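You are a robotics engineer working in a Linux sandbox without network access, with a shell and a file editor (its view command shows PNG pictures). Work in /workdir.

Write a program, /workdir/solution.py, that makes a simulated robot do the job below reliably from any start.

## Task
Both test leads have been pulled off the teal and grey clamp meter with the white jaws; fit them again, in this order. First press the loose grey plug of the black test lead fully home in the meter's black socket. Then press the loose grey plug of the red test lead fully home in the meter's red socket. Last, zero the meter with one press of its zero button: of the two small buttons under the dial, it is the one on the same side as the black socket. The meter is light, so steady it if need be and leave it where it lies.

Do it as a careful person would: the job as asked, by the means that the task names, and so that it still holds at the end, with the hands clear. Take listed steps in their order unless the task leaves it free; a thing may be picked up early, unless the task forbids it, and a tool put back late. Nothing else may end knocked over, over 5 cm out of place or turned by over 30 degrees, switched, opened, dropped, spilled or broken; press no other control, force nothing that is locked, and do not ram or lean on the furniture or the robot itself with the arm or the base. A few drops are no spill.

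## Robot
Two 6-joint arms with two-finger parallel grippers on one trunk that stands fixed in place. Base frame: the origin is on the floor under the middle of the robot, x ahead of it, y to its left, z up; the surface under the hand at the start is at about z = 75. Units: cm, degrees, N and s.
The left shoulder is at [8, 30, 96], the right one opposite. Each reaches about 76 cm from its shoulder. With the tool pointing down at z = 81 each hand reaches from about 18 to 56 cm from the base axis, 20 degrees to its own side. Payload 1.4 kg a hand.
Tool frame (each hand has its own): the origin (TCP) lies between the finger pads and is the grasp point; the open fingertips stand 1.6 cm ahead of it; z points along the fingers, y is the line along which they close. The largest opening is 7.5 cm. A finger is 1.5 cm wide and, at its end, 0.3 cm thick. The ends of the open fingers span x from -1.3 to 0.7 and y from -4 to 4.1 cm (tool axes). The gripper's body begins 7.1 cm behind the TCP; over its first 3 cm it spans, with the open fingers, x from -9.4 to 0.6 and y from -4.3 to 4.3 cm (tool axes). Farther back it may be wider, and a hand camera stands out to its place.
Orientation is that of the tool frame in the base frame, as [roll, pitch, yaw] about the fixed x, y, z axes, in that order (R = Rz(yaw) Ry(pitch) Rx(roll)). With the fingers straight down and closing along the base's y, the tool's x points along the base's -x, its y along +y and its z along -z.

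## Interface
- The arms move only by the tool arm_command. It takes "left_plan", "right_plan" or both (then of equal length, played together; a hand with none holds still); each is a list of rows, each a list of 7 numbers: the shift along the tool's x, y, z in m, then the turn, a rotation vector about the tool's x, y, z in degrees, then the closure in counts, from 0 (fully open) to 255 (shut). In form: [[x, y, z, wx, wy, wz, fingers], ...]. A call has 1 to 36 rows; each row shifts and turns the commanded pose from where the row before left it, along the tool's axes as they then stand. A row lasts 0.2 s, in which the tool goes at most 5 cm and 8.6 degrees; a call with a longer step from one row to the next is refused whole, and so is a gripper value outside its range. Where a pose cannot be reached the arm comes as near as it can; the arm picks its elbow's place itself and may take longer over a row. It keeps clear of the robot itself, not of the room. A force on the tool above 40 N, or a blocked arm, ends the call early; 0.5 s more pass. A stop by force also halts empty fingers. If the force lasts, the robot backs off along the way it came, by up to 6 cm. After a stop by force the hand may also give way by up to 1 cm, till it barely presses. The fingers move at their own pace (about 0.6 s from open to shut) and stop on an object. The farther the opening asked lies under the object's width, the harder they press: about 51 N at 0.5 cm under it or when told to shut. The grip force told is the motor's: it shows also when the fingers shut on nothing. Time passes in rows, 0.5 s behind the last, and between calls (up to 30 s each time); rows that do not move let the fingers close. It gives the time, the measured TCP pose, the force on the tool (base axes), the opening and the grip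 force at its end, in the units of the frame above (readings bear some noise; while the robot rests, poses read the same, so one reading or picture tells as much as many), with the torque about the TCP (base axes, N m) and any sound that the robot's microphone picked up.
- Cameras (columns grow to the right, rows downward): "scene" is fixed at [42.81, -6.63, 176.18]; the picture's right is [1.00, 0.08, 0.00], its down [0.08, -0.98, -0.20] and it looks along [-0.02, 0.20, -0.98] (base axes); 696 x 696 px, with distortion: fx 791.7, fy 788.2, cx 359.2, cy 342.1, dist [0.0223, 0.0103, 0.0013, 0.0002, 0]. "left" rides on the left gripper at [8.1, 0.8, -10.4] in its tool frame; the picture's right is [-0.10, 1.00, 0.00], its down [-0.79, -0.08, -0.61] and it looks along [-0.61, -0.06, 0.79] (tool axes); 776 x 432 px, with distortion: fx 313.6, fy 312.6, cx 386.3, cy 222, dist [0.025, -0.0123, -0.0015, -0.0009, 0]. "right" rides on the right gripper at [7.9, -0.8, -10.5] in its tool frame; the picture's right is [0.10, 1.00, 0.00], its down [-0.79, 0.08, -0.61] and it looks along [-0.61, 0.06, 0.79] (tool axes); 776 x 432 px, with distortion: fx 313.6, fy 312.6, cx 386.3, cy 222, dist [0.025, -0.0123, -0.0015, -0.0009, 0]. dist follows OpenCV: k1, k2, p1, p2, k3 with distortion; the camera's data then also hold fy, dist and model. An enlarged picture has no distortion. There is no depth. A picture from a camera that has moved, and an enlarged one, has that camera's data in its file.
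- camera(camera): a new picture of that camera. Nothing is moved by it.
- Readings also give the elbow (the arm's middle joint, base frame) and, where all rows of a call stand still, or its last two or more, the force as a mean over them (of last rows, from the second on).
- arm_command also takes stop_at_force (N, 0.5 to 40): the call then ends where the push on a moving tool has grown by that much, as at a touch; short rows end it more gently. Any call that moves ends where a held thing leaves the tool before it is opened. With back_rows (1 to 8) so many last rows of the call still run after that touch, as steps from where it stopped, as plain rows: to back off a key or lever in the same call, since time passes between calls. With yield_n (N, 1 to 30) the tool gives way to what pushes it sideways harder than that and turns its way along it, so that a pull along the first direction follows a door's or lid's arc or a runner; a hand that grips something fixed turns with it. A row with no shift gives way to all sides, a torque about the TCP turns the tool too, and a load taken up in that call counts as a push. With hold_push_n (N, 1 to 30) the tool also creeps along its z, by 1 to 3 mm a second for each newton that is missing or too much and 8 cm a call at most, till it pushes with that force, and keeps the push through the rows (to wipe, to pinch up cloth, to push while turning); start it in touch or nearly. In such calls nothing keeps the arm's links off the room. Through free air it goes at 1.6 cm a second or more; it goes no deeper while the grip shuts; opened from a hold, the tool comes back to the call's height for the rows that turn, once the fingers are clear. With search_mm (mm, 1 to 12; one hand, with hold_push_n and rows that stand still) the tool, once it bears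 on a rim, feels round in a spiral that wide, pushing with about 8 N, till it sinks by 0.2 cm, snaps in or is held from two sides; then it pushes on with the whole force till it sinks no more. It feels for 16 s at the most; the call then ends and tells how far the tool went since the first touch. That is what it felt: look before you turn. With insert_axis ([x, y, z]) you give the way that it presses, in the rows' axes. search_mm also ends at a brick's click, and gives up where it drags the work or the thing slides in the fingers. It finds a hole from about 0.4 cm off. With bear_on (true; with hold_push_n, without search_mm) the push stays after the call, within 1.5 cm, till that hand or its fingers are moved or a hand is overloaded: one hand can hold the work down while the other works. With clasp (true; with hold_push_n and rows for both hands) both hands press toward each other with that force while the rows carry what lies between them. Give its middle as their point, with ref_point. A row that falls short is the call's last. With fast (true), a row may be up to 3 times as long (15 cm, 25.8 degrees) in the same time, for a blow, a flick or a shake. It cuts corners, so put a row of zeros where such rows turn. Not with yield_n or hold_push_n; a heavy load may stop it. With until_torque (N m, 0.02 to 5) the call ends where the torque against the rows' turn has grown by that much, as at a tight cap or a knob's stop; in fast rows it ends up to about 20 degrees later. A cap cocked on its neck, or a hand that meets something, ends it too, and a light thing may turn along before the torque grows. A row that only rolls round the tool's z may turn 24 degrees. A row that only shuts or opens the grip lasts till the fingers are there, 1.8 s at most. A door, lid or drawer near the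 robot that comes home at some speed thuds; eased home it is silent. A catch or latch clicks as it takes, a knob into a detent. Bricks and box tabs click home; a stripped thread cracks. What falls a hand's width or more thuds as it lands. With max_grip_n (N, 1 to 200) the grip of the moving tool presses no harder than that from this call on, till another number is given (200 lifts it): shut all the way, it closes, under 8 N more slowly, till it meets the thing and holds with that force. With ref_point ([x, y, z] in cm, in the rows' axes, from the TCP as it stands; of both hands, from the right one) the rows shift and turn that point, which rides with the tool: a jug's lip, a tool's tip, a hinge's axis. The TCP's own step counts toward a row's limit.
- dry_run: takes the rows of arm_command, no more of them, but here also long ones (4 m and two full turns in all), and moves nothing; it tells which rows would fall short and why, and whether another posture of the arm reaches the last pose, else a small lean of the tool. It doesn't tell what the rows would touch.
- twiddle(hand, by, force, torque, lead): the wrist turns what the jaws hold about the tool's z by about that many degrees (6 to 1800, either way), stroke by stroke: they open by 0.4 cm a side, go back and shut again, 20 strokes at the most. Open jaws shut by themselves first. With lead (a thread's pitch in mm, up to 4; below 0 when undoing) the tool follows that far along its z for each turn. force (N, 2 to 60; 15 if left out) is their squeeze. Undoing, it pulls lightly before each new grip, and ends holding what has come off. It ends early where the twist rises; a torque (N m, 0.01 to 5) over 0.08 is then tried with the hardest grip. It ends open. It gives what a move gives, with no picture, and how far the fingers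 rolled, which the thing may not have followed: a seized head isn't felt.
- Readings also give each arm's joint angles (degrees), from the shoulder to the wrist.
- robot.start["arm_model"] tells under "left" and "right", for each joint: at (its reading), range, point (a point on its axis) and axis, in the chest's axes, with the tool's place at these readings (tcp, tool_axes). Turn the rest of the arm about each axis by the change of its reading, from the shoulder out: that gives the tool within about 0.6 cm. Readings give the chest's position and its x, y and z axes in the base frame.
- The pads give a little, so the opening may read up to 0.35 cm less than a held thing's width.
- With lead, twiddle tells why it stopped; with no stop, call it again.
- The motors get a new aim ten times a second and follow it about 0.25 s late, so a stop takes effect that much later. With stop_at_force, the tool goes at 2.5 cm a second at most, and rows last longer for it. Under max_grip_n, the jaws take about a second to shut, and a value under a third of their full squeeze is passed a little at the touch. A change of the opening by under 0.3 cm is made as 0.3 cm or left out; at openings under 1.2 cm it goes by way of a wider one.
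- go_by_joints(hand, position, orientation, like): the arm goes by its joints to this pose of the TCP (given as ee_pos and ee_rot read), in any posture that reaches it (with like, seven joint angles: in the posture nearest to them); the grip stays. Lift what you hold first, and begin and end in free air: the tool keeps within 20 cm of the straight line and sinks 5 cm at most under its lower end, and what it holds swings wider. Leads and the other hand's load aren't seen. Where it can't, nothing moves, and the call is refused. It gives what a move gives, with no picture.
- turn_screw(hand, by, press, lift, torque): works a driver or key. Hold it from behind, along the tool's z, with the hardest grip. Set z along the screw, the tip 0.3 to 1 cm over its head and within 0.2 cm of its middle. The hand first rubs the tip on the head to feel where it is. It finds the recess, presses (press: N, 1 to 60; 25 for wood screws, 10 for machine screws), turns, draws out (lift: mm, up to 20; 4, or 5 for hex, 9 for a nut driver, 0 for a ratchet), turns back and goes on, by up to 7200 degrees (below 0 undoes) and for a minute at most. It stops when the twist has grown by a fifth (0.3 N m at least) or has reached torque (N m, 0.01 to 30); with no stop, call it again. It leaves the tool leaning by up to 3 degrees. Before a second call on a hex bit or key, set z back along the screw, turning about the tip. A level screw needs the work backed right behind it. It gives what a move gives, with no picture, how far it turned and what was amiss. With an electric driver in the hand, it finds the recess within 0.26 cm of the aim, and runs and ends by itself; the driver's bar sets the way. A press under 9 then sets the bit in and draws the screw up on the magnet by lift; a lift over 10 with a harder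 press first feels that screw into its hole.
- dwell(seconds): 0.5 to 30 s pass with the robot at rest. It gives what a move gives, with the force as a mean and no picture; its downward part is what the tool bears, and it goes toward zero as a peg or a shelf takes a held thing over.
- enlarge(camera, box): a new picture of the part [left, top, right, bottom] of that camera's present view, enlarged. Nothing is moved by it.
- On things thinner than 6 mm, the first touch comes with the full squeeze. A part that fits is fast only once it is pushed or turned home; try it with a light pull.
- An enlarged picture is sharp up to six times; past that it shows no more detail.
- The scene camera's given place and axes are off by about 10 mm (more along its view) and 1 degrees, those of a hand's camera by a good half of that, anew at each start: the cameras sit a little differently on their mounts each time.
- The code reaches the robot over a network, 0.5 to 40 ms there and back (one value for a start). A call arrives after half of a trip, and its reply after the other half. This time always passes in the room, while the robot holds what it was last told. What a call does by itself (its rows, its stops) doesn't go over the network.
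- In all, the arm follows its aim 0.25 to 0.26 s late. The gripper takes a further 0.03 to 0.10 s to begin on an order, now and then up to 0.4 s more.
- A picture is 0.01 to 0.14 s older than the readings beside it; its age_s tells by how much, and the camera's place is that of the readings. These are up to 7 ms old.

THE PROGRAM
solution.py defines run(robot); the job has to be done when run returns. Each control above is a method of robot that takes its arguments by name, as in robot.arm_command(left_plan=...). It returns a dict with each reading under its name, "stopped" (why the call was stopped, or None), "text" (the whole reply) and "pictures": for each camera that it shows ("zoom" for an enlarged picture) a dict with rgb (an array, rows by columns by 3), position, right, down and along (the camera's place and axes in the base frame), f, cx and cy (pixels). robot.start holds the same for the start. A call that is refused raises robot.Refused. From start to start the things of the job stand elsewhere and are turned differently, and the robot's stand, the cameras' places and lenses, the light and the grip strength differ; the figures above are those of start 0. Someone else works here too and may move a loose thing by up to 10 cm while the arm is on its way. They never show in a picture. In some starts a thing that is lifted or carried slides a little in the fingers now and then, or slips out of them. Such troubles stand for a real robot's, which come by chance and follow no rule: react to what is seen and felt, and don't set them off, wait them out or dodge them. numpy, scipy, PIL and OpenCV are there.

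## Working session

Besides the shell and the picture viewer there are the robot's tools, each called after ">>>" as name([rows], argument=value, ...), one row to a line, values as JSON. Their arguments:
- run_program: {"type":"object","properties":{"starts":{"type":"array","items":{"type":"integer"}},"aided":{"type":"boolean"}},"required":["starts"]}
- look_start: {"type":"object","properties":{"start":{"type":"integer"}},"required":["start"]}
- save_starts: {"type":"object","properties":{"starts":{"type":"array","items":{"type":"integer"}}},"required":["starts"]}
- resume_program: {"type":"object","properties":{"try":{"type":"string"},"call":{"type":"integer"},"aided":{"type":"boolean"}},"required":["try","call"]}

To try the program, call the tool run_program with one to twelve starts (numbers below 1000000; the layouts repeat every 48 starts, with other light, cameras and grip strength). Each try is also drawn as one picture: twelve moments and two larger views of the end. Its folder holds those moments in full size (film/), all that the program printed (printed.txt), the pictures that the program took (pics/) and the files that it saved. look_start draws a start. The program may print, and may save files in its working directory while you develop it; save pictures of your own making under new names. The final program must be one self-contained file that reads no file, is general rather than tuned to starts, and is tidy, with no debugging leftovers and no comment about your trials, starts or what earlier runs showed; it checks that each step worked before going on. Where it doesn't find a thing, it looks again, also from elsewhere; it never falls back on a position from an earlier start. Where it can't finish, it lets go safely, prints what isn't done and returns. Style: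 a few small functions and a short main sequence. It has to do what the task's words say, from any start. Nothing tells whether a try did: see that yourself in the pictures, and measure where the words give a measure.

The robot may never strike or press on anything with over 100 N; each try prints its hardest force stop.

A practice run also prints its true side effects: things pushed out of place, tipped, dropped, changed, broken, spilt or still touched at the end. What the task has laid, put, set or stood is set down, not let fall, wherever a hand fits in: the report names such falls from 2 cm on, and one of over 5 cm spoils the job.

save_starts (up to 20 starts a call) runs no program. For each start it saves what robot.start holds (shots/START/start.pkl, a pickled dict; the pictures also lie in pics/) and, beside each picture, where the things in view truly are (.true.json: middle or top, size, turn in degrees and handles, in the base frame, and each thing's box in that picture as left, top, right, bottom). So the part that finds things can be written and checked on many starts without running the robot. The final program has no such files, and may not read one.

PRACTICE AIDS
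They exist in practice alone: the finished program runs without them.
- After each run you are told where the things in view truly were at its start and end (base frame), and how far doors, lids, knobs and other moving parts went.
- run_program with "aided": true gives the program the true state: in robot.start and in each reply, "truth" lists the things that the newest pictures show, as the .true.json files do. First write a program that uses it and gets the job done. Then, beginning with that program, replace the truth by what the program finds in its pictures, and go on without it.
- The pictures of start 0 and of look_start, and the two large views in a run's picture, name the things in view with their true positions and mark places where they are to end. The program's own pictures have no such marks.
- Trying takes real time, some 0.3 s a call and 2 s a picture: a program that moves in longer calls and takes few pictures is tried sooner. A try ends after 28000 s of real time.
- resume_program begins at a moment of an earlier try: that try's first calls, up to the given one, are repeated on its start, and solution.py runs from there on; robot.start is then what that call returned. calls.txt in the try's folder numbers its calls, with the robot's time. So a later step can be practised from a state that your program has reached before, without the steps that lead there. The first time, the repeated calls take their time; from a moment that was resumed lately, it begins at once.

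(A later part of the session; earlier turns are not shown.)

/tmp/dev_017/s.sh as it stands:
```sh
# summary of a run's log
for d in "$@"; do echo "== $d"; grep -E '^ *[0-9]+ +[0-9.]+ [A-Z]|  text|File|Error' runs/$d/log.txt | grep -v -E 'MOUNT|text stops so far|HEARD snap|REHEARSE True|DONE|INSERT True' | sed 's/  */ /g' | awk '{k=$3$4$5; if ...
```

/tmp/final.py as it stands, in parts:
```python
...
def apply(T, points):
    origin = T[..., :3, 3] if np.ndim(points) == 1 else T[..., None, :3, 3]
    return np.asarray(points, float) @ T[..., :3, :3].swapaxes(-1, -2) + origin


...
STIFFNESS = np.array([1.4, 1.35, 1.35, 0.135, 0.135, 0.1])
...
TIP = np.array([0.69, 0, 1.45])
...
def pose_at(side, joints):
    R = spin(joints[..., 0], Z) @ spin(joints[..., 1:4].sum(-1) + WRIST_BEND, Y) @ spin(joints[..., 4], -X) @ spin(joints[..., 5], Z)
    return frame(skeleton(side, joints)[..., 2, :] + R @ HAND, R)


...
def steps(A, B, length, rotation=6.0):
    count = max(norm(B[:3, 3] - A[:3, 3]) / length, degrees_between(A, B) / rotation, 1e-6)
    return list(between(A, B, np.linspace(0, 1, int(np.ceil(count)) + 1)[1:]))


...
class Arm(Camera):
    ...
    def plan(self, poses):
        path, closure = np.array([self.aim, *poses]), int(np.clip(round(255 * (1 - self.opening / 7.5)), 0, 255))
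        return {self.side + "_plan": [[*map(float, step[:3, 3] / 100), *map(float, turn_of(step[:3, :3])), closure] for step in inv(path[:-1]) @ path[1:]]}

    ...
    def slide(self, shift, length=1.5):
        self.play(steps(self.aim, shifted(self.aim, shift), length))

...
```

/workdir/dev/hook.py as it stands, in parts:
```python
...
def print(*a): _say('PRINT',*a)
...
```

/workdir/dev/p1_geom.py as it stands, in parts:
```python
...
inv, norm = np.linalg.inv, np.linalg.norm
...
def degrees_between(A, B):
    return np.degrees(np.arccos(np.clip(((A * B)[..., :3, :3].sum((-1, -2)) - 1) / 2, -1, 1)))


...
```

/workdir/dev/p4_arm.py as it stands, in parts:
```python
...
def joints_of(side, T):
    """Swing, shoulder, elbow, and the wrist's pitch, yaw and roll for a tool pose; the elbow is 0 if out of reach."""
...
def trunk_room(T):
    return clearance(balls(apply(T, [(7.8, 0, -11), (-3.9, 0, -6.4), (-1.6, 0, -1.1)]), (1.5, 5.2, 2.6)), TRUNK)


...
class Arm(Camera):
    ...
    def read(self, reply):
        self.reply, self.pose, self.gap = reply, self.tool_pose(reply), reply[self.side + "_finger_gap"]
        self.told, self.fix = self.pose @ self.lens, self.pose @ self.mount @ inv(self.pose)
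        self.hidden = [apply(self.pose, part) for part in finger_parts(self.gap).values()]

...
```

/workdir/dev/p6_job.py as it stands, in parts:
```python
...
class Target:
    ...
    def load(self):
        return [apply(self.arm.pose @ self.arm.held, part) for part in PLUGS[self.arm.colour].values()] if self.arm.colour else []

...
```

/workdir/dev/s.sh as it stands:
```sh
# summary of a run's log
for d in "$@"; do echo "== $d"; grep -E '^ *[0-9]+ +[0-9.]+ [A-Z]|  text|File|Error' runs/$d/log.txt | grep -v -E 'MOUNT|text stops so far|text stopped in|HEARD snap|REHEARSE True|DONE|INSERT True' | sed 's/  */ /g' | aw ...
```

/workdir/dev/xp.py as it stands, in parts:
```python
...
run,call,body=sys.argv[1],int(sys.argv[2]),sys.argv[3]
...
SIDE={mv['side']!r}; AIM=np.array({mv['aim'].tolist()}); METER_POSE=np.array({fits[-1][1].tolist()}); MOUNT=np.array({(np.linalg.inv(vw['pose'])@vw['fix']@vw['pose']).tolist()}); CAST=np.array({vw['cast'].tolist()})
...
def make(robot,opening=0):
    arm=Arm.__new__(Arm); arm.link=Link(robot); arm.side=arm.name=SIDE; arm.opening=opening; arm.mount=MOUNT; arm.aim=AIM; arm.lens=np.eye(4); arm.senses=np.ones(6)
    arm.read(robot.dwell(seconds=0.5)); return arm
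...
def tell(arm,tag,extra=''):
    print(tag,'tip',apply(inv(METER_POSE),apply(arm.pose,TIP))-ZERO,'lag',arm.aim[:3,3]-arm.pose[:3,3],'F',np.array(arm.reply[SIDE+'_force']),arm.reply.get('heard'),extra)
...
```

```bash
cd /workdir; cat > /tmp/pr.py <<'EOF'
import sys,re,glob,pickle,numpy as np
src=''.join(open(f'/workdir/dev/{n}').read() for n in ('p1_geom.py','p2_shapes.py','p3_vision.py','p4_arm.py'))
exec(src); np.set_printoptions(precision=1,suppress=True,linewidth=200)
for run in sorted(glob.glob('runs/01[78]_start*')):
    L=pickle.load(open(run+'/log.pkl','rb')); T=open(run+'/log.txt').read().split('\n')
    mv={l['n']:l for l in L if l['tag']=='move'}
    for i,t in enumerate(T):
        if 'STOPPED' in t and 'blocked' in t:
            n=int(t.split()[0]); prev=[mv[k] for k in (n-2,n-1) if k in mv]
            print(run[5:],t[:45],[ (joints_of(p['side'],p['aim'])-joints_of(p['side'],p['pose'])) for p in prev])
    big=[(norm((m['aim']-m['pose'])[:3,3]),degrees_between(m['aim'],m['pose']),joints_of(m['side'],m['aim'])-joints_of(m['side'],m['pose']),n) for n,m in mv.items()]
    for b in sorted(big,key=lambda b:-b[0])[:2]: print('    ok',b[3],f'{b[0]:.1f} {b[1]:.1f}',b[2])
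EOF
python3 /tmp/pr.py
```

```text
017_start0  60  84.6 STOPPED stopped in row 6 (right han [array([ 0.1,  3. ,  2.2,  4.4, -2.9,  0.4]), array([ 0.1,  5.4,  3.6,  7.4, -5. ,  0.4])]
017_start0 327 561.5 STOPPED stopped in row 7 (right han [array([-0.1,  3.2,  1.9,  3.9, -3. ,  0.3]), array([-0.4,  6. ,  2.5,  7.7, -5.3,  0.2])]
017_start0 445 730.9 STOPPED stopped in row 7 (left hand [array([ 0.2,  3.8,  0.7,  7.5, -1. ,  0.1]), array([ 0.2,  6. ,  2.2, 12. , -1.7,  0.3])]
017_start0 500 800.0 STOPPED stopped in row 6 (right han [array([ 0.1,  4.9,  4. ,  4.5,  3.1, -0.5]), array([ 0.1,  6.7,  4.1,  6.7,  3.9, -0.4])]
    ok 444 11.3 20.4 [ 0.2  6.   2.2 12.  -1.7  0.3]
    ok 499 10.9 18.0 [ 0.1  6.7  4.1  6.7  3.9 -0.4]
    ok 120 12.7 20.2 [ 0.   8.8  5.7  5.2 -4.6 -0.2]
    ok 119 11.0 17.4 [ 0.1  7.6  4.7  4.7 -3.9 -0.2]
    ok 70 7.6 12.6 [ 0.2  5.7  3.   3.2 -4.1 -0.5]
    ok 69 5.9 9.9 [ 0.1  4.8  1.9  2.7 -3.1 -0.4]
    ok 77 9.3 15.7 [ 0.   6.1  3.7  4.5 -6.   0.4]
    ok 127 7.4 10.7 [-0.   6.2  2.7  0.7 -4.7 -0. ]
    ok 124 11.4 19.7 [ 0.1  7.4  3.   9.3 -0.1 -0.1]
    ok 123 9.0 15.2 [ 0.   5.6  2.7  6.9 -0.3 -0.2]
    ok 65 7.5 11.3 [ 0.1  6.1  2.8  0.6  6.2 -0.2]
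    ok 118 7.1 9.7 [0.  6.  3.  0.7 0.9 0.3]
    ok 114 13.4 21.7 [-0.1  9.6  4.7  6.5  7.3  1.5]
    ok 113 11.6 18.4 [0.  7.9 4.6 5.1 6.1 1.3]
    ok 104 12.0 21.0 [ 0.   8.4  4.6  7.6 -3.3  0.3]
    ok 103 10.4 18.1 [-0.   7.4  3.9  6.6 -2.8  0.2]
018_start0 112 163.5 STOPPED stopped in row 7 (left hand [array([ 0.1,  3.3,  1.6,  6.5, -0.3,  0.1]), array([ 0.3,  5.5,  3. , 11.3, -0.6,  0.4])]
    ok 111 11.1 19.8 [ 0.3  5.5  3.  11.3 -0.6  0.4]
    ok 56 9.3 15.7 [ 0.   5.6  2.7  6.9 -3.3  0.5]
    ok 93 7.0 10.9 [0.1 5.  2.6 3.  2.4 0.1]
    ok 48 6.3 9.1 [0.  4.6 3.  1.4 2.1 0.2]
018_start10  58 104.9 STOPPED stopped in row 14 (left han []
018_start10  59 111.3 STOPPED stopped in row 27 (left han []
018_start10  78 145.3 STOPPED stopped in row 17 (left han []
018_start10  79 151.5 STOPPED stopped in row 26 (left han []
018_start10 157 265.4 STOPPED stopped in row 16 (left han []
018_start10 224 396.3 STOPPED stopped in row 10 (left han [array([-0. ,  3.3,  1.8,  5.5,  0.8, -0.4])]
018_start10 225 402.8 STOPPED stopped in row 27 (left han [array([-0. ,  3.3,  1.8,  5.5,  0.8, -0.4])]
018_start10 245 430.2 STOPPED stopped in row 11 (left han [array([-0. ,  3.6,  2. ,  5.2,  0.9, -0.2])]
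    ok 315 7.2 8.5 [-0.   4.5  1.9  1.8 -3.1 -1. ]
    ok 244 6.9 10.9 [-0.   3.6  2.   5.2  0.9 -0.2]
018_start11 106 176.5 STOPPED stopped in row 11 (left han [array([ 0. ,  3.2,  2.7,  7. , -0.3,  0.1])]
018_start11 134 203.3 STOPPED stopped in row 11 (left han [array([ 0.1,  3.1,  1.8,  7. , -0.2,  0.6])]
    ok 188 14.4 23.2 [ 0.5  8.6  7.5  6.3 -5.3  0.5]
    ok 187 12.3 19.4 [ 0.4  7.1  6.8  4.9 -4.4  0.4]
    ok 55 7.4 13.1 [0.1 5.4 3.  4.7 1.1 0.3]
    ok 54 5.9 10.3 [0.1 4.2 2.5 3.6 0.8 0.1]
018_start15  51  72.9 STOPPED stopped in row 10 (right ha [array([0.1, 3.8, 0.9, 6.2, 2.5, 0.3])]
018_start15 175 286.3 STOPPED stopped in row 9 (right han [array([ 0.1,  3.5,  1.5,  5. , -0.7,  0.2])]
018_start15 176 292.5 STOPPED stopped in row 26 (right ha [array([ 0.1,  3.5,  1.5,  5. , -0.7,  0.2])]
    ok 50 6.6 11.0 [0.1 3.8 0.9 6.2 2.5 0.3]
    ok 174 6.2 10.0 [ 0.1  3.5  1.5  5.  -0.7  0.2]
    ok 192 14.3 25.0 [ 0.2  8.6  5.9  8.6  9.4 -0.3]
    ok 191 12.1 21.1 [ 0.1  7.3  4.9  7.2  8.  -0.4]
    ok 59 10.4 17.3 [1.2 7.2 4.3 4.6 6.1 0.3]
    ok 125 10.2 14.2 [0.5 8.3 4.4 0.5 5.2 0.2]
    ok 138 6.9 9.0 [1.8 4.8 2.8 0.7 5.5 2. ]
    ok 137 6.4 9.1 [1.8 4.1 2.7 1.7 5.5 1.9]
    ok 101 8.2 12.3 [ 0.1  6.5  2.8  1.9 -5.   0.1]
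    ok 55 7.3 10.5 [ 0.1  6.1  2.9  1.5 -0.1 -0.1]
018_start5  91 155.6 STOPPED stopped in row 12 (left han [array([-0. ,  3.8,  1.8,  6.9,  0.1, -0.1])]
018_start5 112 186.8 STOPPED stopped in row 16 (left han []
018_start5 113 193.0 STOPPED stopped in row 26 (left han []
    ok 90 7.7 12.4 [-0.   3.8  1.8  6.9  0.1 -0.1]
    ok 93 2.5 3.6 [-0.2 -1.  -1.  -1.5  0.3  0. ]
018_start9 121 144.5 STOPPED stopped in row 10 (right ha [array([-0. ,  3.6,  1.4,  5.5,  1.5, -0.1])]
018_start9 172 209.7 STOPPED stopped in row 10 (right ha [array([ 0.1,  3.6,  1.5,  5.5, -0.3,  0.4])]
018_start9 173 216.1 STOPPED stopped in row 27 (right ha [array([ 0.1,  3.6,  1.5,  5.5, -0.3,  0.4])]
018_start9 192 237.3 STOPPED stopped in row 10 (right ha [array([0.1, 3.7, 1.4, 5.7, 0.1, 0.2])]
018_start9 193 243.7 STOPPED stopped in row 27 (right ha [array([0.1, 3.7, 1.4, 5.7, 0.1, 0.2])]
    ok 171 6.5 10.7 [ 0.1  3.6  1.5  5.5 -0.3  0.4]
    ok 191 6.5 10.8 [0.1 3.7 1.4 5.7 0.1 0.2]
```

```bash
cd /workdir; cat > /tmp/b2.py <<'EOF'
def raw(arm,poses,tag):
    r=arm.link.call("arm_command",**arm.plan(poses)); arm.read(r)
    print(tag,len(poses),'t',r['time_s'],'stop',r['stopped'],'pos',arm.pose[:3,3],'lag',poses[-1][:3,3]-arm.pose[:3,3],f'{norm((poses[-1]-arm.pose)[:3,3]):.1f} {degrees_between(poses[-1],arm.pose):.1f}',joints_of(SIDE,poses[-1])-joints_of(SIDE,arm.pose),'F',np.array(r[SIDE+'_force']),r.get('heard'))
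    arm.aim=arm.pose if r['stopped'] else poses[-1]
    return r['stopped']
def run(robot):
    arm=make(robot); tell(arm,'start')
    arm.slide(5*Z); arm.slide(-9*Y); arm.slide(-7*Z,0.7)
    for k in range(5):
        arm.slide(-0.7*Z); print(arm.pose[:3,3],arm.aim[:3,3]-arm.pose[:3,3])
    joints=joints_of(SIDE,arm.pose); tip=TIP; home=arm.pose
    sinks=apply(pose_at(SIDE,joints),tip)[2]-apply(pose_at(SIDE,joints+0.1*np.eye(6)),tip)[:,2]
    per=sinks/100/np.radians(0.1)/STIFFNESS; print('per N',per,joints)
    G=lambda f: pose_at(SIDE,joints+f*per)
    for f in (8,14,18,22):
        if raw(arm,steps(arm.aim,G(f),0.6,2)+[G(f)],f'A{f}'): break
    raw(arm,steps(arm.aim,home,1,3),'back')
    for f in (8,14,18,22):
        if raw(arm,steps(arm.aim,G(f),0.6,2),f'B{f}'): break
    raw(arm,steps(arm.aim,home,1,3),'back')
    for f in range(6,24,2):
        if raw(arm,steps(arm.aim,G(f),0.6,2)+[G(f)],f'D{f}'): break
    raw(arm,steps(arm.aim,home,1,3),'back')
    raw(arm,steps(arm.aim,G(8),0.6,2),'C8')
    raw(arm,steps(arm.aim,G(22),0.9,2)+[G(22)]*3+steps(G(22),G(8),1.5,3),'C22')
    raw(arm,steps(arm.aim,home,1,3),'back')
    raw(arm,steps(arm.aim,G(22),0.9,2),'E22')
    raw(arm,steps(arm.aim,home,1,3),'back')
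EOF
python3 dev/xp.py 018_start9 216 /tmp/b2.py; ls runs/019_start9 | head; grep -n '^ *21[4-7] ' runs/018_start9/log.txt | cut -c1-200
```

```text
calls.txt
film
film.png
pics
printed.txt
solution.py
300:214 282.8   move r 4 [64.54 -6.21 80.47] h64 t50 r2 lag [ 0.51  0.43 -0.32] F [1.7 0.1 1.9] gap 0.0 lee9
301:215 282.8  fit right meter [61.56 -7.49 77.85] z[ 0.04 -0.01  1.  ] h14 0.68 177 moved [ 0.    0.05 -0.04] 0
302:216 282.8  fit right meter [61.57 -7.48 77.83] z[ 0.04 -0.01  1.  ] h13 0.66 195 moved [ 0.01  0.06 -0.06] 0
303:216 282.8  nudge [-0.07 -0.   -1.44]
304:217 287.7 HEARD click
305:217 287.7   move r 6 [64.72 -6.09 79.51] h64 t50 r2 lag [ 0.25  0.3  -0.82] F [-2.  -0.9  3.2] gap 0.0 lee10
```

>>> resume_program(try="018_start9", call=216)

```text
start 9: the program ran to its end; ended at 333 s after 26 calls; force stops 0; side effects: none; picture: runs/020_start9/film.png
truly, at the start (base frame, cm): black meter plug middle [49.1, -2.0, 76.3], turned 113.0 degrees; clamp meter middle [71.3, -4.8, 76.5], turned -77.0 degrees; red meter plug middle [37.8, -8.7, 75.7], turned -126.0 degrees; meter zero button middle [64.8, -5.2, 78.1], slid to -0.0 (shut 0.0, open 0.1); circuit board middle [48.6, -31.6, 78.6], turned 177.0 degrees; board holder middle [48.6, -31.6, 77.9], turned 177.0 degrees; needle post seven middle [43.1, -40.4, 78.7], turned to 0.0 degrees (shut 0.0, open 25.0); needle post six middle [44.5, -40.5, 78.7], turned to 0.0 degrees (shut 0.0, open 25.0); probe station middle [47.8, -35.5, 76.4], turned 176.0 degrees; red test probe middle [43.1, -23.0, 75.6], turned -87.0 degrees; needle post five middle [45.9, -40.5, 78.7], turned to 0.0 degrees (shut 0.0, open 25.0); probe needle four middle [47.2, -40.4, 78.9], slid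 to 0.0 (shut 0.0, open 1.2); needle point three middle [49.6, -38.0, 78.8], turned to 0.2 degrees (shut 0.0, open -6.0); needle post four middle [47.4, -40.7, 78.7], turned to 0.0 degrees (shut 0.0, open 25.0); black test probe middle [46.0, -21.7, 75.6], turned -85.0 degrees; needle point two middle [50.9, -38.2, 78.8], turned to 0.2 degrees (shut 0.0, open -6.0)
truly, at the end (base frame, cm): black meter plug middle [59.8, -6.3, 79.7], turned 156.0 degrees; clamp meter middle [71.1, -4.9, 76.5], turned -76.0 degrees; red meter plug middle [60.1, -9.2, 79.0], turned -127.0 degrees; meter zero button middle [64.6, -5.4, 78.1], slid to -0.0 (shut 0.0, open 0.1); debug adapter middle [56.6, -16.3, 76.4], turned -180.0 degrees; meter hold button middle [65.1, -7.5, 78.1], slid to -0.0 (shut 0.0, open 0.1); ribbon cable middle [56.4, -18.7, 76.4], turned to -0.1 degrees (shut 0.0, open 80.0); debug programmer middle [68.5, -22.2, 76.3], turned -73.0 degrees; ribbon cable middle [59.7, -24.2, 77.2], turned to -0.1 degrees (shut 0.0, open 80.0); ribbon cable middle [57.2, -22.6, 77.0], turned to 0.2 degrees (shut 0.0, open 80.0); ribbon cable middle [63.3, -25.1, 77.4], turned to -0.6 degrees (shut 0.0, open 80.0); meter dial middle [67.8, -5.7, 78.5], turned to 35.0 degrees (shut 0.0, open 105.0); teal hook-up wire middle [52.8, -23.9, 77.4]; orange hook-up wire middle [52.5, -23.8, 77.7]; black hook-up wire middle [52.0, -23.6, 78.0]; red hook-up wire middle [51.8, -23.6, 78.3]
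truly, parts that move: meter zero button slides from 0 (shut) to 1 (open) mm: -0 at the start, -0 to -0 on the way, -0 at the end; needle post seven turns from 0 (shut) to 25 (open) degrees: 0 at the start, 0 to 0 on the way, 0 at the end; needle post six turns from 0 (shut) to 25 (open) degrees: 0 at the start, 0 to 0 on the way, 0 at the end; needle post five turns from 0 (shut) to 25 (open) degrees: 0 at the start, 0 to 0 on the way, 0 at the end; probe needle four slides from 0 (shut) to 12 (open) mm: 0 at the start, 0 to 0 on the way, 0 at the end; needle point three turns from 0 (shut) to -6 (open) degrees: 0.2 at the start, 0.2 to 0.2 on the way, 0.2 at the end; needle post four turns from 0 (shut) to 25 (open) degrees: 0 at the start, 0 to 0 on the way, 0 at the end; needle point two turns from 0 (shut) to -6 (open) degrees: 0.2 at the start, 0.2 to 0.2 on the way, 0.2 at the end
 76.39] lag [ 0.53  0.2  -0.14] 0.6 1.6 [-0.13  0.98 -0.88 -1.44  1.04  0.22] F [ 2.3  0.2 -0.1] None
B8 12 t 303.3 stop None pos [ 63.75 -15.5   76.09] lag [-3.23 -1.26 -5.43] 6.4 9.5 [-0.09  4.6   0.26  4.16 -3.04 -0.11] F [3.  0.7 9.6] None
B14 9 t 306.1 stop stopped in row 9 (right hand): the arm was blocked (hand on something outside); the commanded pose is now the measured one pos [ 63.98 -15.08  76.42] lag [-6.88 -3.   -9.41] 12.0 19.4 [-0.15  7.19  1.74  9.18 -7.8  -0.51] F [4.5 0.3 0. ] None
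back 1 t 306.9 stop None pos [ 64.06 -15.27  76.39] lag [ 0.39  0.17 -0.14] 0.4 1.6 [-0.18  0.76 -0.47 -1.37  1.23 -0.12] F [ 7.9  0.9 -0.8] None
D6 10 t 309.4 stop None pos [ 63.94 -15.52  76.13] lag [-2.37 -0.81 -4.15] 4.8 7.0 [-0.05  3.68 -0.17  3.33 -1.9  -0.12] F [-5.2  0.6  6.5] None
D8 4 t 310.7 stop None pos [ 63.89 -15.54  76.09] lag [-3.37 -1.22 -5.43] 6.5 9.6 [-0.07  4.54  0.32  4.51 -2.91 -0.3 ] F [-0.3  1.   8.3] None
D10 4 t 312.1 stop None pos [ 63.86 -15.56  76.03] lag [-4.44 -1.63 -6.65] 8.2 12.2 [-0.07  5.26  1.03  5.58 -3.95 -0.53] F [ 4.1  0.8 11. ] None
D12 4 t 313.4 stop None pos [ 63.72 -15.57  75.96] lag [-5.44 -2.06 -7.79] 9.7 14.9 [-0.1   6.28  1.13  6.88 -5.03 -0.45] F [ 2.2  0.4 13. ] None
D14 4 t 315.2 stop stopped in row 4 (right hand): the arm was blocked (hand on something outside); the commanded pose is now the measured one pos [ 64.1  -15.16  76.41] lag [-7.   -2.92 -9.4 ] 12.1 19.7 [-0.1   7.34  1.32  9.89 -7.58 -0.7 ] F [ 3.8  0.6 -0.3] None
back 1 t 316.0 stop None pos [ 64.04 -15.3   76.35] lag [ 0.41  0.2  -0.1 ] 0.5 1.2 [-0.05  0.88 -0.97 -0.84  0.79  0.04] F [-6.2 -0.5  0.6] None
C8 12 t 318.9 stop None pos [ 63.92 -15.51  76.08] lag [-3.4  -1.25 -5.42] 6.5 9.5 [-0.06  4.22  0.95  4.07 -3.03 -0.35] F [2.  0.6 9.4] None
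C22 25 t 324.5 stop None pos [ 63.9  -15.5   76.04] lag [-3.38 -1.26 -5.38] 6.5 9.4 [-0.21  4.32  0.81  4.05 -2.49 -0.32] F [-9.4  0.5  9.9] None
back 8 t 326.6 stop None pos [ 64.08 -15.37  76.35] lag [ 0.37  0.27 -0.1 ] 0.5 1.3 [-0.03  1.   -1.2  -0.59  1.04 -0.12] F [ 4.2  0.4 -0.4] None
E22 21 t 331.9 stop stopped in row 21 (right hand): the arm was blocked (hand on something outside); the commanded pose is now the measured one pos [ 63.95 -15.38  76.26] lag [-11.88  -4.56 -13.27] 18.4 30.9 [ -0.23  11.54   1.78  15.78 -11.02  -0.38] F [-3.9 -0.1  1.7] None
back 1 t 332.6 stop None pos [ 64.08 -15.42  76.29] lag [ 0.37  0.32 -0.04] 0.5 2.0 [-0.17  0.99 -1.05 -0.9   1.77 -0.07] F [-8.4 -0.3  2.1] None
```

```bash
cd /workdir; grep -h ' bias' runs/01[5-8]_start*/log.txt | sed 's/  */ /g' | awk '{print}' | sed 's/^ *[0-9]* [0-9.]* bias//' | sort -t'v' -k2 -n
```

```text
 left black [0.16 0.02 0.14] elev 16 tail 1 from -17
 left black [ 0.3 -0.03 -0. ] elev 20 tail 1 from 121
 left red [ 0.25 -0. 0.05] elev 20 tail -1 from -53
 left red [ 0.41 -0.01 0.06] elev 23 tail 1 from -87
 right black [ 0.06 0.01 -0.11] elev 23 tail 1 from -177
 left black [ 0.24 -0.01 0.03] elev 24 tail -1 from -99
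 right black [ 0.07 0. -0.07] elev 24 tail -1 from -103
 right black [-0.29 -0. -0.1 ] elev 24 tail 1 from 171
 right red [ 0.34 0.01 -0. ] elev 24 tail 1 from -167
 left black [ 0.12 0.04 -0.07] elev 25 tail -1 from 165
 right red [ 0.24 -0. -0.01] elev 27 tail 1 from -110
 right red [-0.4 -0.07 -0.23] elev 28 tail -1 from -169
 left red [ 0.15 0. -0.02] elev 30 tail 1 from 172
 left red [ 0.06 0.04 -0.05] elev 31 tail -1 from -9
 left black [ 0.01 0.01 -0.08] elev 36 tail -1 from -20
 right black [ 0.03 -0.02 -0.07] elev 36 tail -1 from 12
 left black [-0.04 0.04 -0.15] elev 44 tail 1 from 179
 right red [0.08 0.02 0.04] elev 56 tail -1 from 81
 right red [ 0.11 -0.02 0.1 ] elev 58 tail -1 from 115
```

```bash
cd /workdir; grep -h -A1 'text.*short by' runs/01[5-8]_start*/log.txt | sed 's/  */ /g' | cut -c1-330 | head -30; cat dev/t20.py | head -50; cat dev/ed.py
```

```text
 24 33.1 text right hand out of reach, approached as far as the arm can: row 20 (row 20: the arm would meet the robot's body; short by 1.8 cm and 2.0 degrees)
 24 33.1 PRINT Starting this step again: the right arm has stopped, as a pose is out of reach.
--
 37 57.0 text right hand out of reach, approached as far as the arm can: row 20 (row 20: the arm would meet the robot's body; short by 2.0 cm and 2.0 degrees)
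 37 57.0 PRINT Starting this step again: the right arm has stopped, as a pose is out of reach.
--
 50 82.7 text right hand out of reach, approached as far as the arm can: row 20 (row 20: the arm would meet the robot's body; short by 1.1 cm and 1.0 degrees)
 50 82.7 PRINT Starting this step again: the right arm has stopped, as a pose is out of reach.
--
 63 109.2 text right hand out of reach, approached as far as the arm can: row 20 (row 20: the arm would meet the robot's body; short by 2.3 cm and 2.0 degrees)
 63 109.2 PRINT Starting this step again: the right arm has stopped, as a pose is out of reach.
--
 76 134.6 text right hand out of reach, approached as far as the arm can: row 20 (row 20: the arm would meet the robot's body; short by 2.0 cm and 2.0 degrees)
 76 134.6 PRINT Starting this step again: the right arm has stopped, as a pose is out of reach.
--
 89 159.5 text right hand out of reach, approached as far as the arm can: row 20 (row 20: the arm would meet the robot's body; short by 1.5 cm and 1.0 degrees)
 89 159.5 PRINT Starting this step again: the right arm has stopped, as a pose is out of reach.
--
102 185.9 text right hand out of reach, approached as far as the arm can: row 20 (row 20: the arm would meet the robot's body; short by 1.8 cm and 2.0 degrees)
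102 185.9 PRINT Starting this step again: the right arm has stopped, as a pose is out of reach.
--
115 211.5 text right hand out of reach, approached as far as the arm can: row 20 (row 20: the arm would meet the robot's body; short by 1.8 cm and 2.0 degrees)
115 211.5 PRINT Starting this step again: the right arm has stopped, as a pose is out of reach.
--
128 234.1 text right hand out of reach, approached as far as the arm can: row 20 (row 20: the arm would meet the robot's body; short by 1.7 cm and 2.0 degrees)
128 234.1 PRINT Starting this step again: the right arm has stopped, as a pose is out of reach.
--
141 254.2 text right hand out of reach, approached as far as the arm can: row 20 (row 20: the arm would meet the robot's body; short by 2.0 cm and 2.0 degrees)
141 254.2 PRINT Starting this step again: the right arm has stopped, as a pose is out of reach.
--
# offline planner over all layouts
exec(open('/workdir/dev/dbg.py').read())
S={**pickle.load(open('dev/scene0.pkl','rb')),**pickle.load(open('dev/scene1.pkl','rb'))}
class B:
    def __init__(s,m): s.meter=m; s.seated={}
    def seated_solids(s): return [x for c,seat in s.seated.items() for x in plug_solids(c,s.meter@seat)]
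    def doubt(s,k,T): return 0
def tl(T): return np.degrees(np.arcsin(-T[2,0]))
for s in map(int,sys.argv[1:]):
    q,cast,o=S[s]; v=View(q,cast,np.eye(4)); b=B(o['meter']); line=f'{s:2d}'; t0=time.time()
    for c in PLUGS:
        P=o[c].copy(); P[2,3]+=TABLE-apply(P,THE_PLUG[c].corners)[:,2].min(); lead=read_lead(v,c,P,b.meter); b.hindrance=hindrance(b) if c=='black' else 0
        sol=meter_solids(b.meter)+b.seated_solids(); line+=f' | {c[0]} l{angle(P[:3,2],Z):.0f} e{lead.ease:.0f}'; sides=list(SHOULDER); nb=None
        if lead.free<99: line+=f' PIN{lead.free:.0f}/{lacking(c,lead):.0f}'
        sides=[choose_puller(b,c,P,lead)] if lacking(c,lead)>0 else list(SHOULDER)
        G=grasps(b,sides,c,P,lead,sol)
        if not G: line+=' NONE'; continue
        g=G[0]; line+=f' {g.cost:.0f} {g.side[0]} {g.sequel[:4]} t{tl(P@g.tool):.0f} r{degrees_between(g.tool,g.shut):.0f}'; side=g.side; held=inv(g.shut); st=heading_of(P@g.shut)[None]+lead.ease
        if lacking(c,lead)>0:
            cost,hold,wait,sh=choose_pull(b,side,c,held,shifted(P,first_lift(P,lead)),lead); line+=f' PULL {cost:.0f} x{hold[0,3]:.0f} turn{degrees_between(wait,P@g.shut):.0f} {sh[:3,3].round()}'
        if g.sequel=='hand over':
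            cost,pl,take=choose_meeting(b,g.side,c,held,lead); side=OTHER[side]; held=inv(take); st=None; line+=f' M{cost:.0f} f{int(take[0,0]>0)}'
        cost,seat=cheapest(*seat_costs(b,side,c,held[None],lead,st)); b.seated[c]=seat
        line+=f' seat {cost:.0f} y{bearing(seat[:3,0]):.0f} t{tl(b.meter@seat@inv(held)):.0f} L{lead_costs(c,lead,seat[None])[0]:.0f}'
    cost,p,side=min(((*choose_press(b,sd),sd) for sd in SHOULDER),key=lambda t:t[0])
    print(line,f'| z {cost:.0f} {side[0]} t{tl(b.meter@p):.0f} {time.time()-t0:.0f}s',flush=True)
def sub(f,a,b):
    f='/workdir/dev/'+[n for n in __import__('os').listdir('/workdir/dev') if n.startswith(f) and n.endswith('.py')][0]
    s=open(f).read(); assert s.count(a)==1,(f,s.count(a),a); open(f,'w').write(s.replace(a,b))
def cut(f,a,b,new=''):
    f='/workdir/dev/'+[n for n in __import__('os').listdir('/workdir/dev') if n.startswith(f) and n.endswith('.py')][0]
    s=open(f).read(); i=s.index(a); j=s.index(b,i) if b else len(s); open(f,'w').write(s[:i]+new+s[j:]); return s[i:j]
```

```bash
cd /workdir; W=170 N=70 sh dev/s.sh 018_start5 018_start17
```

```text
== 018_start5
 13 10.7 SURVEY [61.98 -4.62 78.1 ] z[-0.01 0.07 1. ] h24 [] False
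 22 10.7 PLUG black [53.39 15.03 75.02] z[-0.07 -0.02 1. ] h-176 anchor [-17.32 19.52] free inf ease -26 lacks -inf spots 163
 24 33.0 GRASP left seat [52.64 16.56 75.3 ] z[-0.09 -0.07 0.99] h-177 cost 7.6 flip 1 h3 t45 r4 right 0
 30 46.7 TAKEN 1.01
 34 50.0 PRINT Starting this step again: the socket is out of reach with this grasp.
 34 50.0 BEGIN lay_down
 44 66.0 SURVEY [61.99 -4.62 78.1 ] z[-0.01 0.07 1. ] h24 [] False
 53 66.0 PLUG black [50. 18.47 75.02] z[-0.06 0.02 1. ] h-176 anchor [-17.14 19.79] free inf ease -27 lacks -inf spots 152
 58 96.1 GRASP left seat [49.16 20.2 75.28] z[-0.06 -0.04 1. ] h-177 cost 12.4 flip 1 h3 t44 r2 right 0
 62 103.9 TAKEN 1.01
 69 113.2 CARRY yaw 126 h-11 t41 r-3
 91 155.6 STOPPED stopped in row 12 (left hand): the arm was blocked; the commanded pose is now the measured one
 92 156.3 PRESS False
112 186.8 STOPPED stopped in row 16 (left hand): the arm was blocked; the commanded pose is now the measured one
113 193.0 STOPPED stopped in row 26 (left hand): the arm was blocked; the commanded pose is now the measured one
114 193.7 PRESS True
121 206.4 SURVEY [61.64 -4.17 78.1 ] z[-0.01 0.08 1. ] h23 ['black'] False
130 206.4 PLUG red [35.43 -4.3 75.04] z[-0.09 0.09 0.99] h170 anchor [-25.84 -5.26] free inf ease 42 lacks -inf spots 186
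132 222.2 GRASP right seat [34.03 -1.27 75.33] z[-0.05 -0. 1. ] h167 cost 18.2 flip 1 h-13 t38 r1 right 0
138 240.1 TAKEN 1.01
139 241.2 text right hand out of reach, approached as far as the arm can: row 3 (row 3: the arm would meet the robot's body; short by 1.0 cm and 0.0 degrees)
139 241.2 PRINT Starting this step again: the right arm has stopped, as a pose is out of reach.
139 241.2 BEGIN lay_down
150 259.3 SURVEY [61.64 -4.16 78.1 ] z[-0.01 0.08 1. ] h23 ['black'] False
159 259.3 PLUG red [34.85 -2.62 75.09] z[-0.19 0.17 0.97] h-165 anchor [-24.91 -5.33] free inf ease 18 lacks -inf spots 185
163 298.3 GRASP right lay down [33.58 -0.17 75.37] z[-0.18 0.14 0.97] h-170 cost 48.8 flip 1 h10 t9 r0 right 10
169 316.0 TAKEN 0.97
172 318.6 PRINT Starting this step again: the plug has to be put down and taken anew.
172 318.6 BEGIN lay_down
183 335.2 SURVEY [61.64 -4.16 78.1 ] z[-0.01 0.08 1. ] h23 ['black'] False
192 335.2 PLUG red [34.84 -4.81 75.09] z[-0.16 0.21 0.96] h-177 anchor [-25.01 -5.46] free inf ease 30 lacks -inf spots 186
193 358.2 text right hand out of reach, approached as far as the arm can: row 15 (row 15: the arm would meet the robot's body; short by 0.8 cm and 1.0 degrees)
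193 358.2 PRINT Starting this step again: the right arm has stopped, as a pose is out of reach.
195 361.7 SURVEY [61.64 -4.16 78.1 ] z[-0.01 0.08 1. ] h23 ['black'] False
204 361.7 PLUG red [34.84 -4.81 75.09] z[-0.16 0.21 0.96] h-177 anchor [-24.98 -5.48] free inf ease 30 lacks -inf spots 186
205 384.1 text right hand out of reach, approached as far as the arm can: row 15 (row 15: the arm would meet the robot's body; short by 0.8 cm and 1.0 degrees)
205 384.1 PRINT Starting this step again: the right arm has stopped, as a pose is out of reach.
207 387.6 SURVEY [61.64 -4.16 78.1 ] z[-0.01 0.08 1. ] h23 ['black'] False
216 387.6 PLUG red [34.84 -4.81 75.09] z[-0.16 0.21 0.96] h-177 anchor [-25.1 -5.35] free inf ease 29 lacks -inf spots 186
217 410.1 text right hand out of reach, approached as far as the arm can: row 15 (row 15: the arm would meet the robot's body; short by 0.7 cm and 1.0 degrees)
217 410.1 PRINT Starting this step again: the right arm has stopped, as a pose is out of reach.
219 413.6 SURVEY [61.64 -4.16 78.1 ] z[-0.01 0.08 1. ] h23 ['black'] False
228 413.6 PLUG red [34.84 -4.81 75.09] z[-0.16 0.21 0.96] h-177 anchor [-25.05 -5.36] free inf ease 29 lacks -inf spots 186
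229 434.2 text right hand out of reach, approached as far as the arm can: row 15 (row 15: the arm would meet the robot's body; short by 0.8 cm and 1.0 degrees)
229 434.2 PRINT Starting this step again: the right arm has stopped, as a pose is out of reach.
231 437.7 SURVEY [61.64 -4.16 78.1 ] z[-0.01 0.08 1. ] h23 ['black'] False
240 437.7 PLUG red [34.84 -4.81 75.09] z[-0.16 0.21 0.96] h-177 anchor [-25.11 -5.54] free inf ease 30 lacks -inf spots 186
241 458.8 text right hand out of reach, approached as far as the arm can: row 14 (row 14: the arm would meet the robot's body; short by 0.4 cm and 0.0 degrees)
241 458.8 PRINT Starting this step again: the right arm has stopped, as a pose is out of reach.
243 462.3 SURVEY [61.64 -4.16 78.1 ] z[-0.01 0.08 1. ] h23 ['black'] False
252 462.3 PLUG red [34.84 -4.81 75.09] z[-0.16 0.21 0.96] h-177 anchor [-24.98 -5.39] free inf ease 30 lacks -inf spots 186
254 484.8 GRASP left lay down [33.85 -3.75 75.64] z[-0.17 0.19 0.97] h-180 cost 47.9 flip 1 h0 t10 r-1 right 10
260 499.8 TAKEN 0.97
263 502.4 PRINT Starting this step again: the plug has to be put down and taken anew.
263 502.4 BEGIN lay_down
273 518.2 SURVEY [61.64 -4.16 78.1 ] z[-0.01 0.08 1. ] h23 ['black'] False
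282 518.2 PLUG red [35.56 -1.47 75.05] z[-0.14 0.07 0.99] h-164 anchor [-25.65 -5.2 ] free inf ease 16 lacks -inf spots 185
293 595.1 PRINT Starting this step again: the plug looks different from every side.
295 601.3 SURVEY [61.64 -4.16 78.1 ] z[-0.01 0.08 1. ] h23 ['black'] False
304 601.3 PLUG red [35.55 -1.48 75.05] z[-0.13 0.07 0.99] h-164 anchor [-25.81 -5.2 ] free inf ease 16 lacks -inf spots 185
312 667.8 PRINT Starting this step again: the plug looks different from every side.
314 674.0 SURVEY [61.64 -4.16 78.1 ] z[-0.01 0.08 1. ] h23 ['black'] False
323 674.0 PLUG red [35.54 -1.48 75.05] z[-0.13 0.07 0.99] h-164 anchor [-25.86 -5.16] free inf ease 16 lacks -inf spots 185
325 697.6 GRASP right seat [33.98 1.3 75.68] z[-0.08 0.01 1. ] h-167 cost 43.7 flip 1 h13 t39 r-1 right 0
326 707.8 LATE
== 018_start17
 13 11.0 SURVEY [50.04 -4.61 78.1 ] z[ 0.04 -0.02 1. ] h-18 [] False
 23 11.0 PLUG black [29.65 -6.01 75.02] z[ 0.06 -0.02 1. ] h6 anchor [ -9.44 -24.92] free inf ease -134 lacks -inf spots 165
 25 37.8 GRASP right seat [28.55 -8.06 75.37] z[ 0.11 -0.01 0.99] h3 cost 12.9 flip 0 h3 t-6 r1 right 0
 31 48.5 TAKEN 1.0
 38 63.2 CARRY yaw 162 h138 t2 r1
 60 102.3 PRESS False
 82 133.1 PRESS False
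128 199.1 INSERT False
132 201.6 CARRY yaw 156 h136 t3 r2
147 226.0 PRESS False
175 263.3 PRESS False
218 324.8 INSERT False
218 324.8 PRINT Starting this step again: the plug does not snap home.
218 324.8 BEGIN lay_down
236 347.1 SURVEY [ 48.9 -17.8 78.1] z[0.01 0.03 1. ] h31 [] False
246 347.1 PLUG black [ 44.54 -21.4 75.3 ] z[-0.33 -0.7 0.63] h-30 anchor [-1.66 -3.38] free 7 ease -50 lacks 10 spots 207
248 390.1 PRINT Starting this step again: the plug is not where it was.
250 400.5 SURVEY [ 48.9 -17.79 78.1 ] z[0. 0.02 1. ] h31 [] False
260 400.5 PLUG black [ 44.54 -21.39 75.3 ] z[-0.33 -0.71 0.63] h-30 anchor [-1.57 -3.29] free 7 ease -49 lacks 10 spots 207
262 429.7 PRINT Starting this step again: the plug is not where it was.
264 439.9 SURVEY [ 48.9 -17.79 78.1 ] z[0.01 0.02 1. ] h31 [] False
274 439.9 PLUG black [ 44.54 -21.39 75.3 ] z[-0.33 -0.71 0.63] h-30 anchor [-1.49 -3.44] free 7 ease -47 lacks 10 spots 207
276 473.1 PRINT Starting this step again: the plug is not where it was.
278 484.4 SURVEY [ 48.9 -17.79 78.1 ] z[0.01 0.02 1. ] h31 [] False
288 484.4 PLUG black [ 44.54 -21.4 75.3 ] z[-0.33 -0.7 0.63] h-30 anchor [-1.57 -3.3 ] free 7 ease -49 lacks 10 spots 207
290 514.6 PRINT Starting this step again: the plug is not where it was.
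292 525.7 SURVEY [ 48.9 -17.79 78.1 ] z[0.01 0.02 1. ] h31 [] False
302 525.7 PLUG black [ 44.54 -21.4 75.3 ] z[-0.33 -0.7 0.63] h-30 anchor [-1.54 -3.29] free 7 ease -49 lacks 10 spots 207
304 555.9 PRINT Starting this step again: the plug is not where it was.
306 565.1 SURVEY [ 48.9 -17.79 78.1 ] z[0. 0.02 1. ] h31 [] False
316 565.1 PLUG black [ 44.55 -21.4 75.3 ] z[-0.33 -0.7 0.63] h-30 anchor [-1.49 -3.44] free 7 ease -47 lacks 10 spots 207
318 596.6 PRINT Starting this step again: the plug is not where it was.
320 604.5 SURVEY [ 48.9 -17.79 78.1 ] z[0. 0.02 1. ] h31 [] False
330 604.5 PLUG black [ 44.55 -21.39 75.3 ] z[-0.33 -0.71 0.63] h-30 anchor [-1.49 -3.44] free 7 ease -48 lacks 10 spots 207
332 635.8 PRINT Starting this step again: the plug is not where it was.
334 644.2 SURVEY [ 48.9 -17.79 78.1 ] z[0. 0.02 1. ] h31 [] False
344 644.2 PLUG black [ 44.54 -21.4 75.3 ] z[-0.33 -0.7 0.63] h-30 anchor [-1.49 -3.44] free 7 ease -48 lacks 10 spots 207
346 676.5 PRINT Starting this step again: the plug is not where it was.
348 687.9 SURVEY [ 48.9 -17.79 78.1 ] z[0.01 0.02 1. ] h31 [] False
358 687.9 PLUG black [ 44.55 -21.39 75.3 ] z[-0.33 -0.71 0.63] h-30 anchor [-1.67 -3.4 ] free 7 ease -50 lacks 10 spots 207
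359 718.5 LATE
```

```bash
cd /workdir; cat > /tmp/tr.py <<'EOF'
import sys,re,glob,pickle,numpy as np
src=''.join(open(f'/workdir/dev/{n}').read() for n in ('p1_geom.py','p2_shapes.py','p3_vision.py','p4_arm.py'))
exec(src); np.set_printoptions(precision=1,suppress=True,linewidth=200)
for run in sorted(glob.glob('runs/01[5678]_start*')):
    L=pickle.load(open(run+'/log.pkl','rb')); T=open(run+'/log.txt').read().split('\n')
    mv={l['n']:l for l in L if l['tag']=='move'}
    seen=set()
    for i,t in enumerate(T):
        if 'text' in t and 'short by' in t and 'REHEARSE' not in t:
            key=re.sub(r'[0-9.]+ cm.*','',t.split('text')[1])
            if key in seen: continue
            seen.add(key); print(run[5:],t[:8],t[t.index('row'):][:120])
    near=sorted(((trunk_room(m['aim']),n,m) for n,m in mv.items() if norm((m['aim']-m['pose'])[:3,3])<3),key=lambda t:t[0])[:1]
    for r,n,m in near:
        if r<3: print('   ok',run[5:],n,f'{r:.1f}',m['aim'][:3,3],m['aim'][:3,2],m['side'])
EOF
python3 /tmp/tr.py; sed -n 1,3p runs/018_start5/calls.txt | cut -c1-300; grep -E '^ *(138|139|193)\b' runs/018_start5/calls.txt | cut -c1-400; grep -E '^(138|139|14[0-2]) ' runs/018_start5/log.txt | cut -c1-200
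```

```text
015_start12  24  33. row 20 (row 20: the arm would meet the robot's body; short by 1.8 cm and 2.0 degrees)
015_start2 110 114. row 1 (row 1: the arm would meet the robot's body; short by 0.3 cm and 0.0 degrees)
015_start2 113 118. row 6 (row 6: the arm would meet the robot's body; short by 0.3 cm and 0.0 degrees)
   ok 015_start2 115 -0.7 [30.3  0.3 79.8] [ 0.5  0.3 -0.8] right
   ok 015_start7 114 2.8 [27.5 -9.4 89.5] [-0.1 -1.  -0.2] left
1 1.9 s arm_command
2 1.9 s enlarge
3 5.3 s arm_command
138 240.1 s arm_command
139 241.2 s arm_command
193 358.2 s arm_command
138 240.1   move r 3 [33.03 -1.54 77.19] h-14 t41 r1 lag [-0.47  0.02  0.08] F [-0.1 -0.8  1.9] gap 1.01 lee-2
138 240.1 TAKEN 1.01
139 241.2   text right hand out of reach, approached as far as the arm can: row 3 (row 3: the arm would meet the robot's body; short by 1.0 cm and 0.0 degrees)
139 241.2 PRINT Starting this step again: the right arm has stopped, as a pose is out of reach.
139 241.2 BEGIN lay_down
140 244.9   move r 13 [35.65  1.9  82.45] h46 t35 r-0 lag [0.35 0.1  0.13] F [-3.1 -2.5 -2.5] gap 0.97 lee20
140 244.9  settle [ 0.36  0.11 -3.86] 0.5
141 247.0   move r 8 [36.75  2.54 80.02] h47 t37 r0 lag [-0.38 -0.41 -1.3 ] F [-0.2 -1.   2.4] gap 0.97 lee21
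141 247.0  nudge [-0.  -0.  -0.6]
142 248.2   move r 3 [36.66  2.45 79.32] h47 t37 r0 lag [-0.29 -0.32 -1.21] F [-1.5 -1.6  1.6] gap 0.97 lee21
142 248.2  nudge [-0.  -0.  -0.6]Traceback (most recent call last):
  File "/tmp/tr.py", line 5, in <module>
    L=pickle.load(open(run+'/log.pkl','rb')); T=open(run+'/log.txt').read().split('\n')
                  ~~~~^^^^^^^^^^^^^^^^^^^^^
FileNotFoundError: [Errno 2] No such file or directory: 'runs/016_start0/log.pkl'
```

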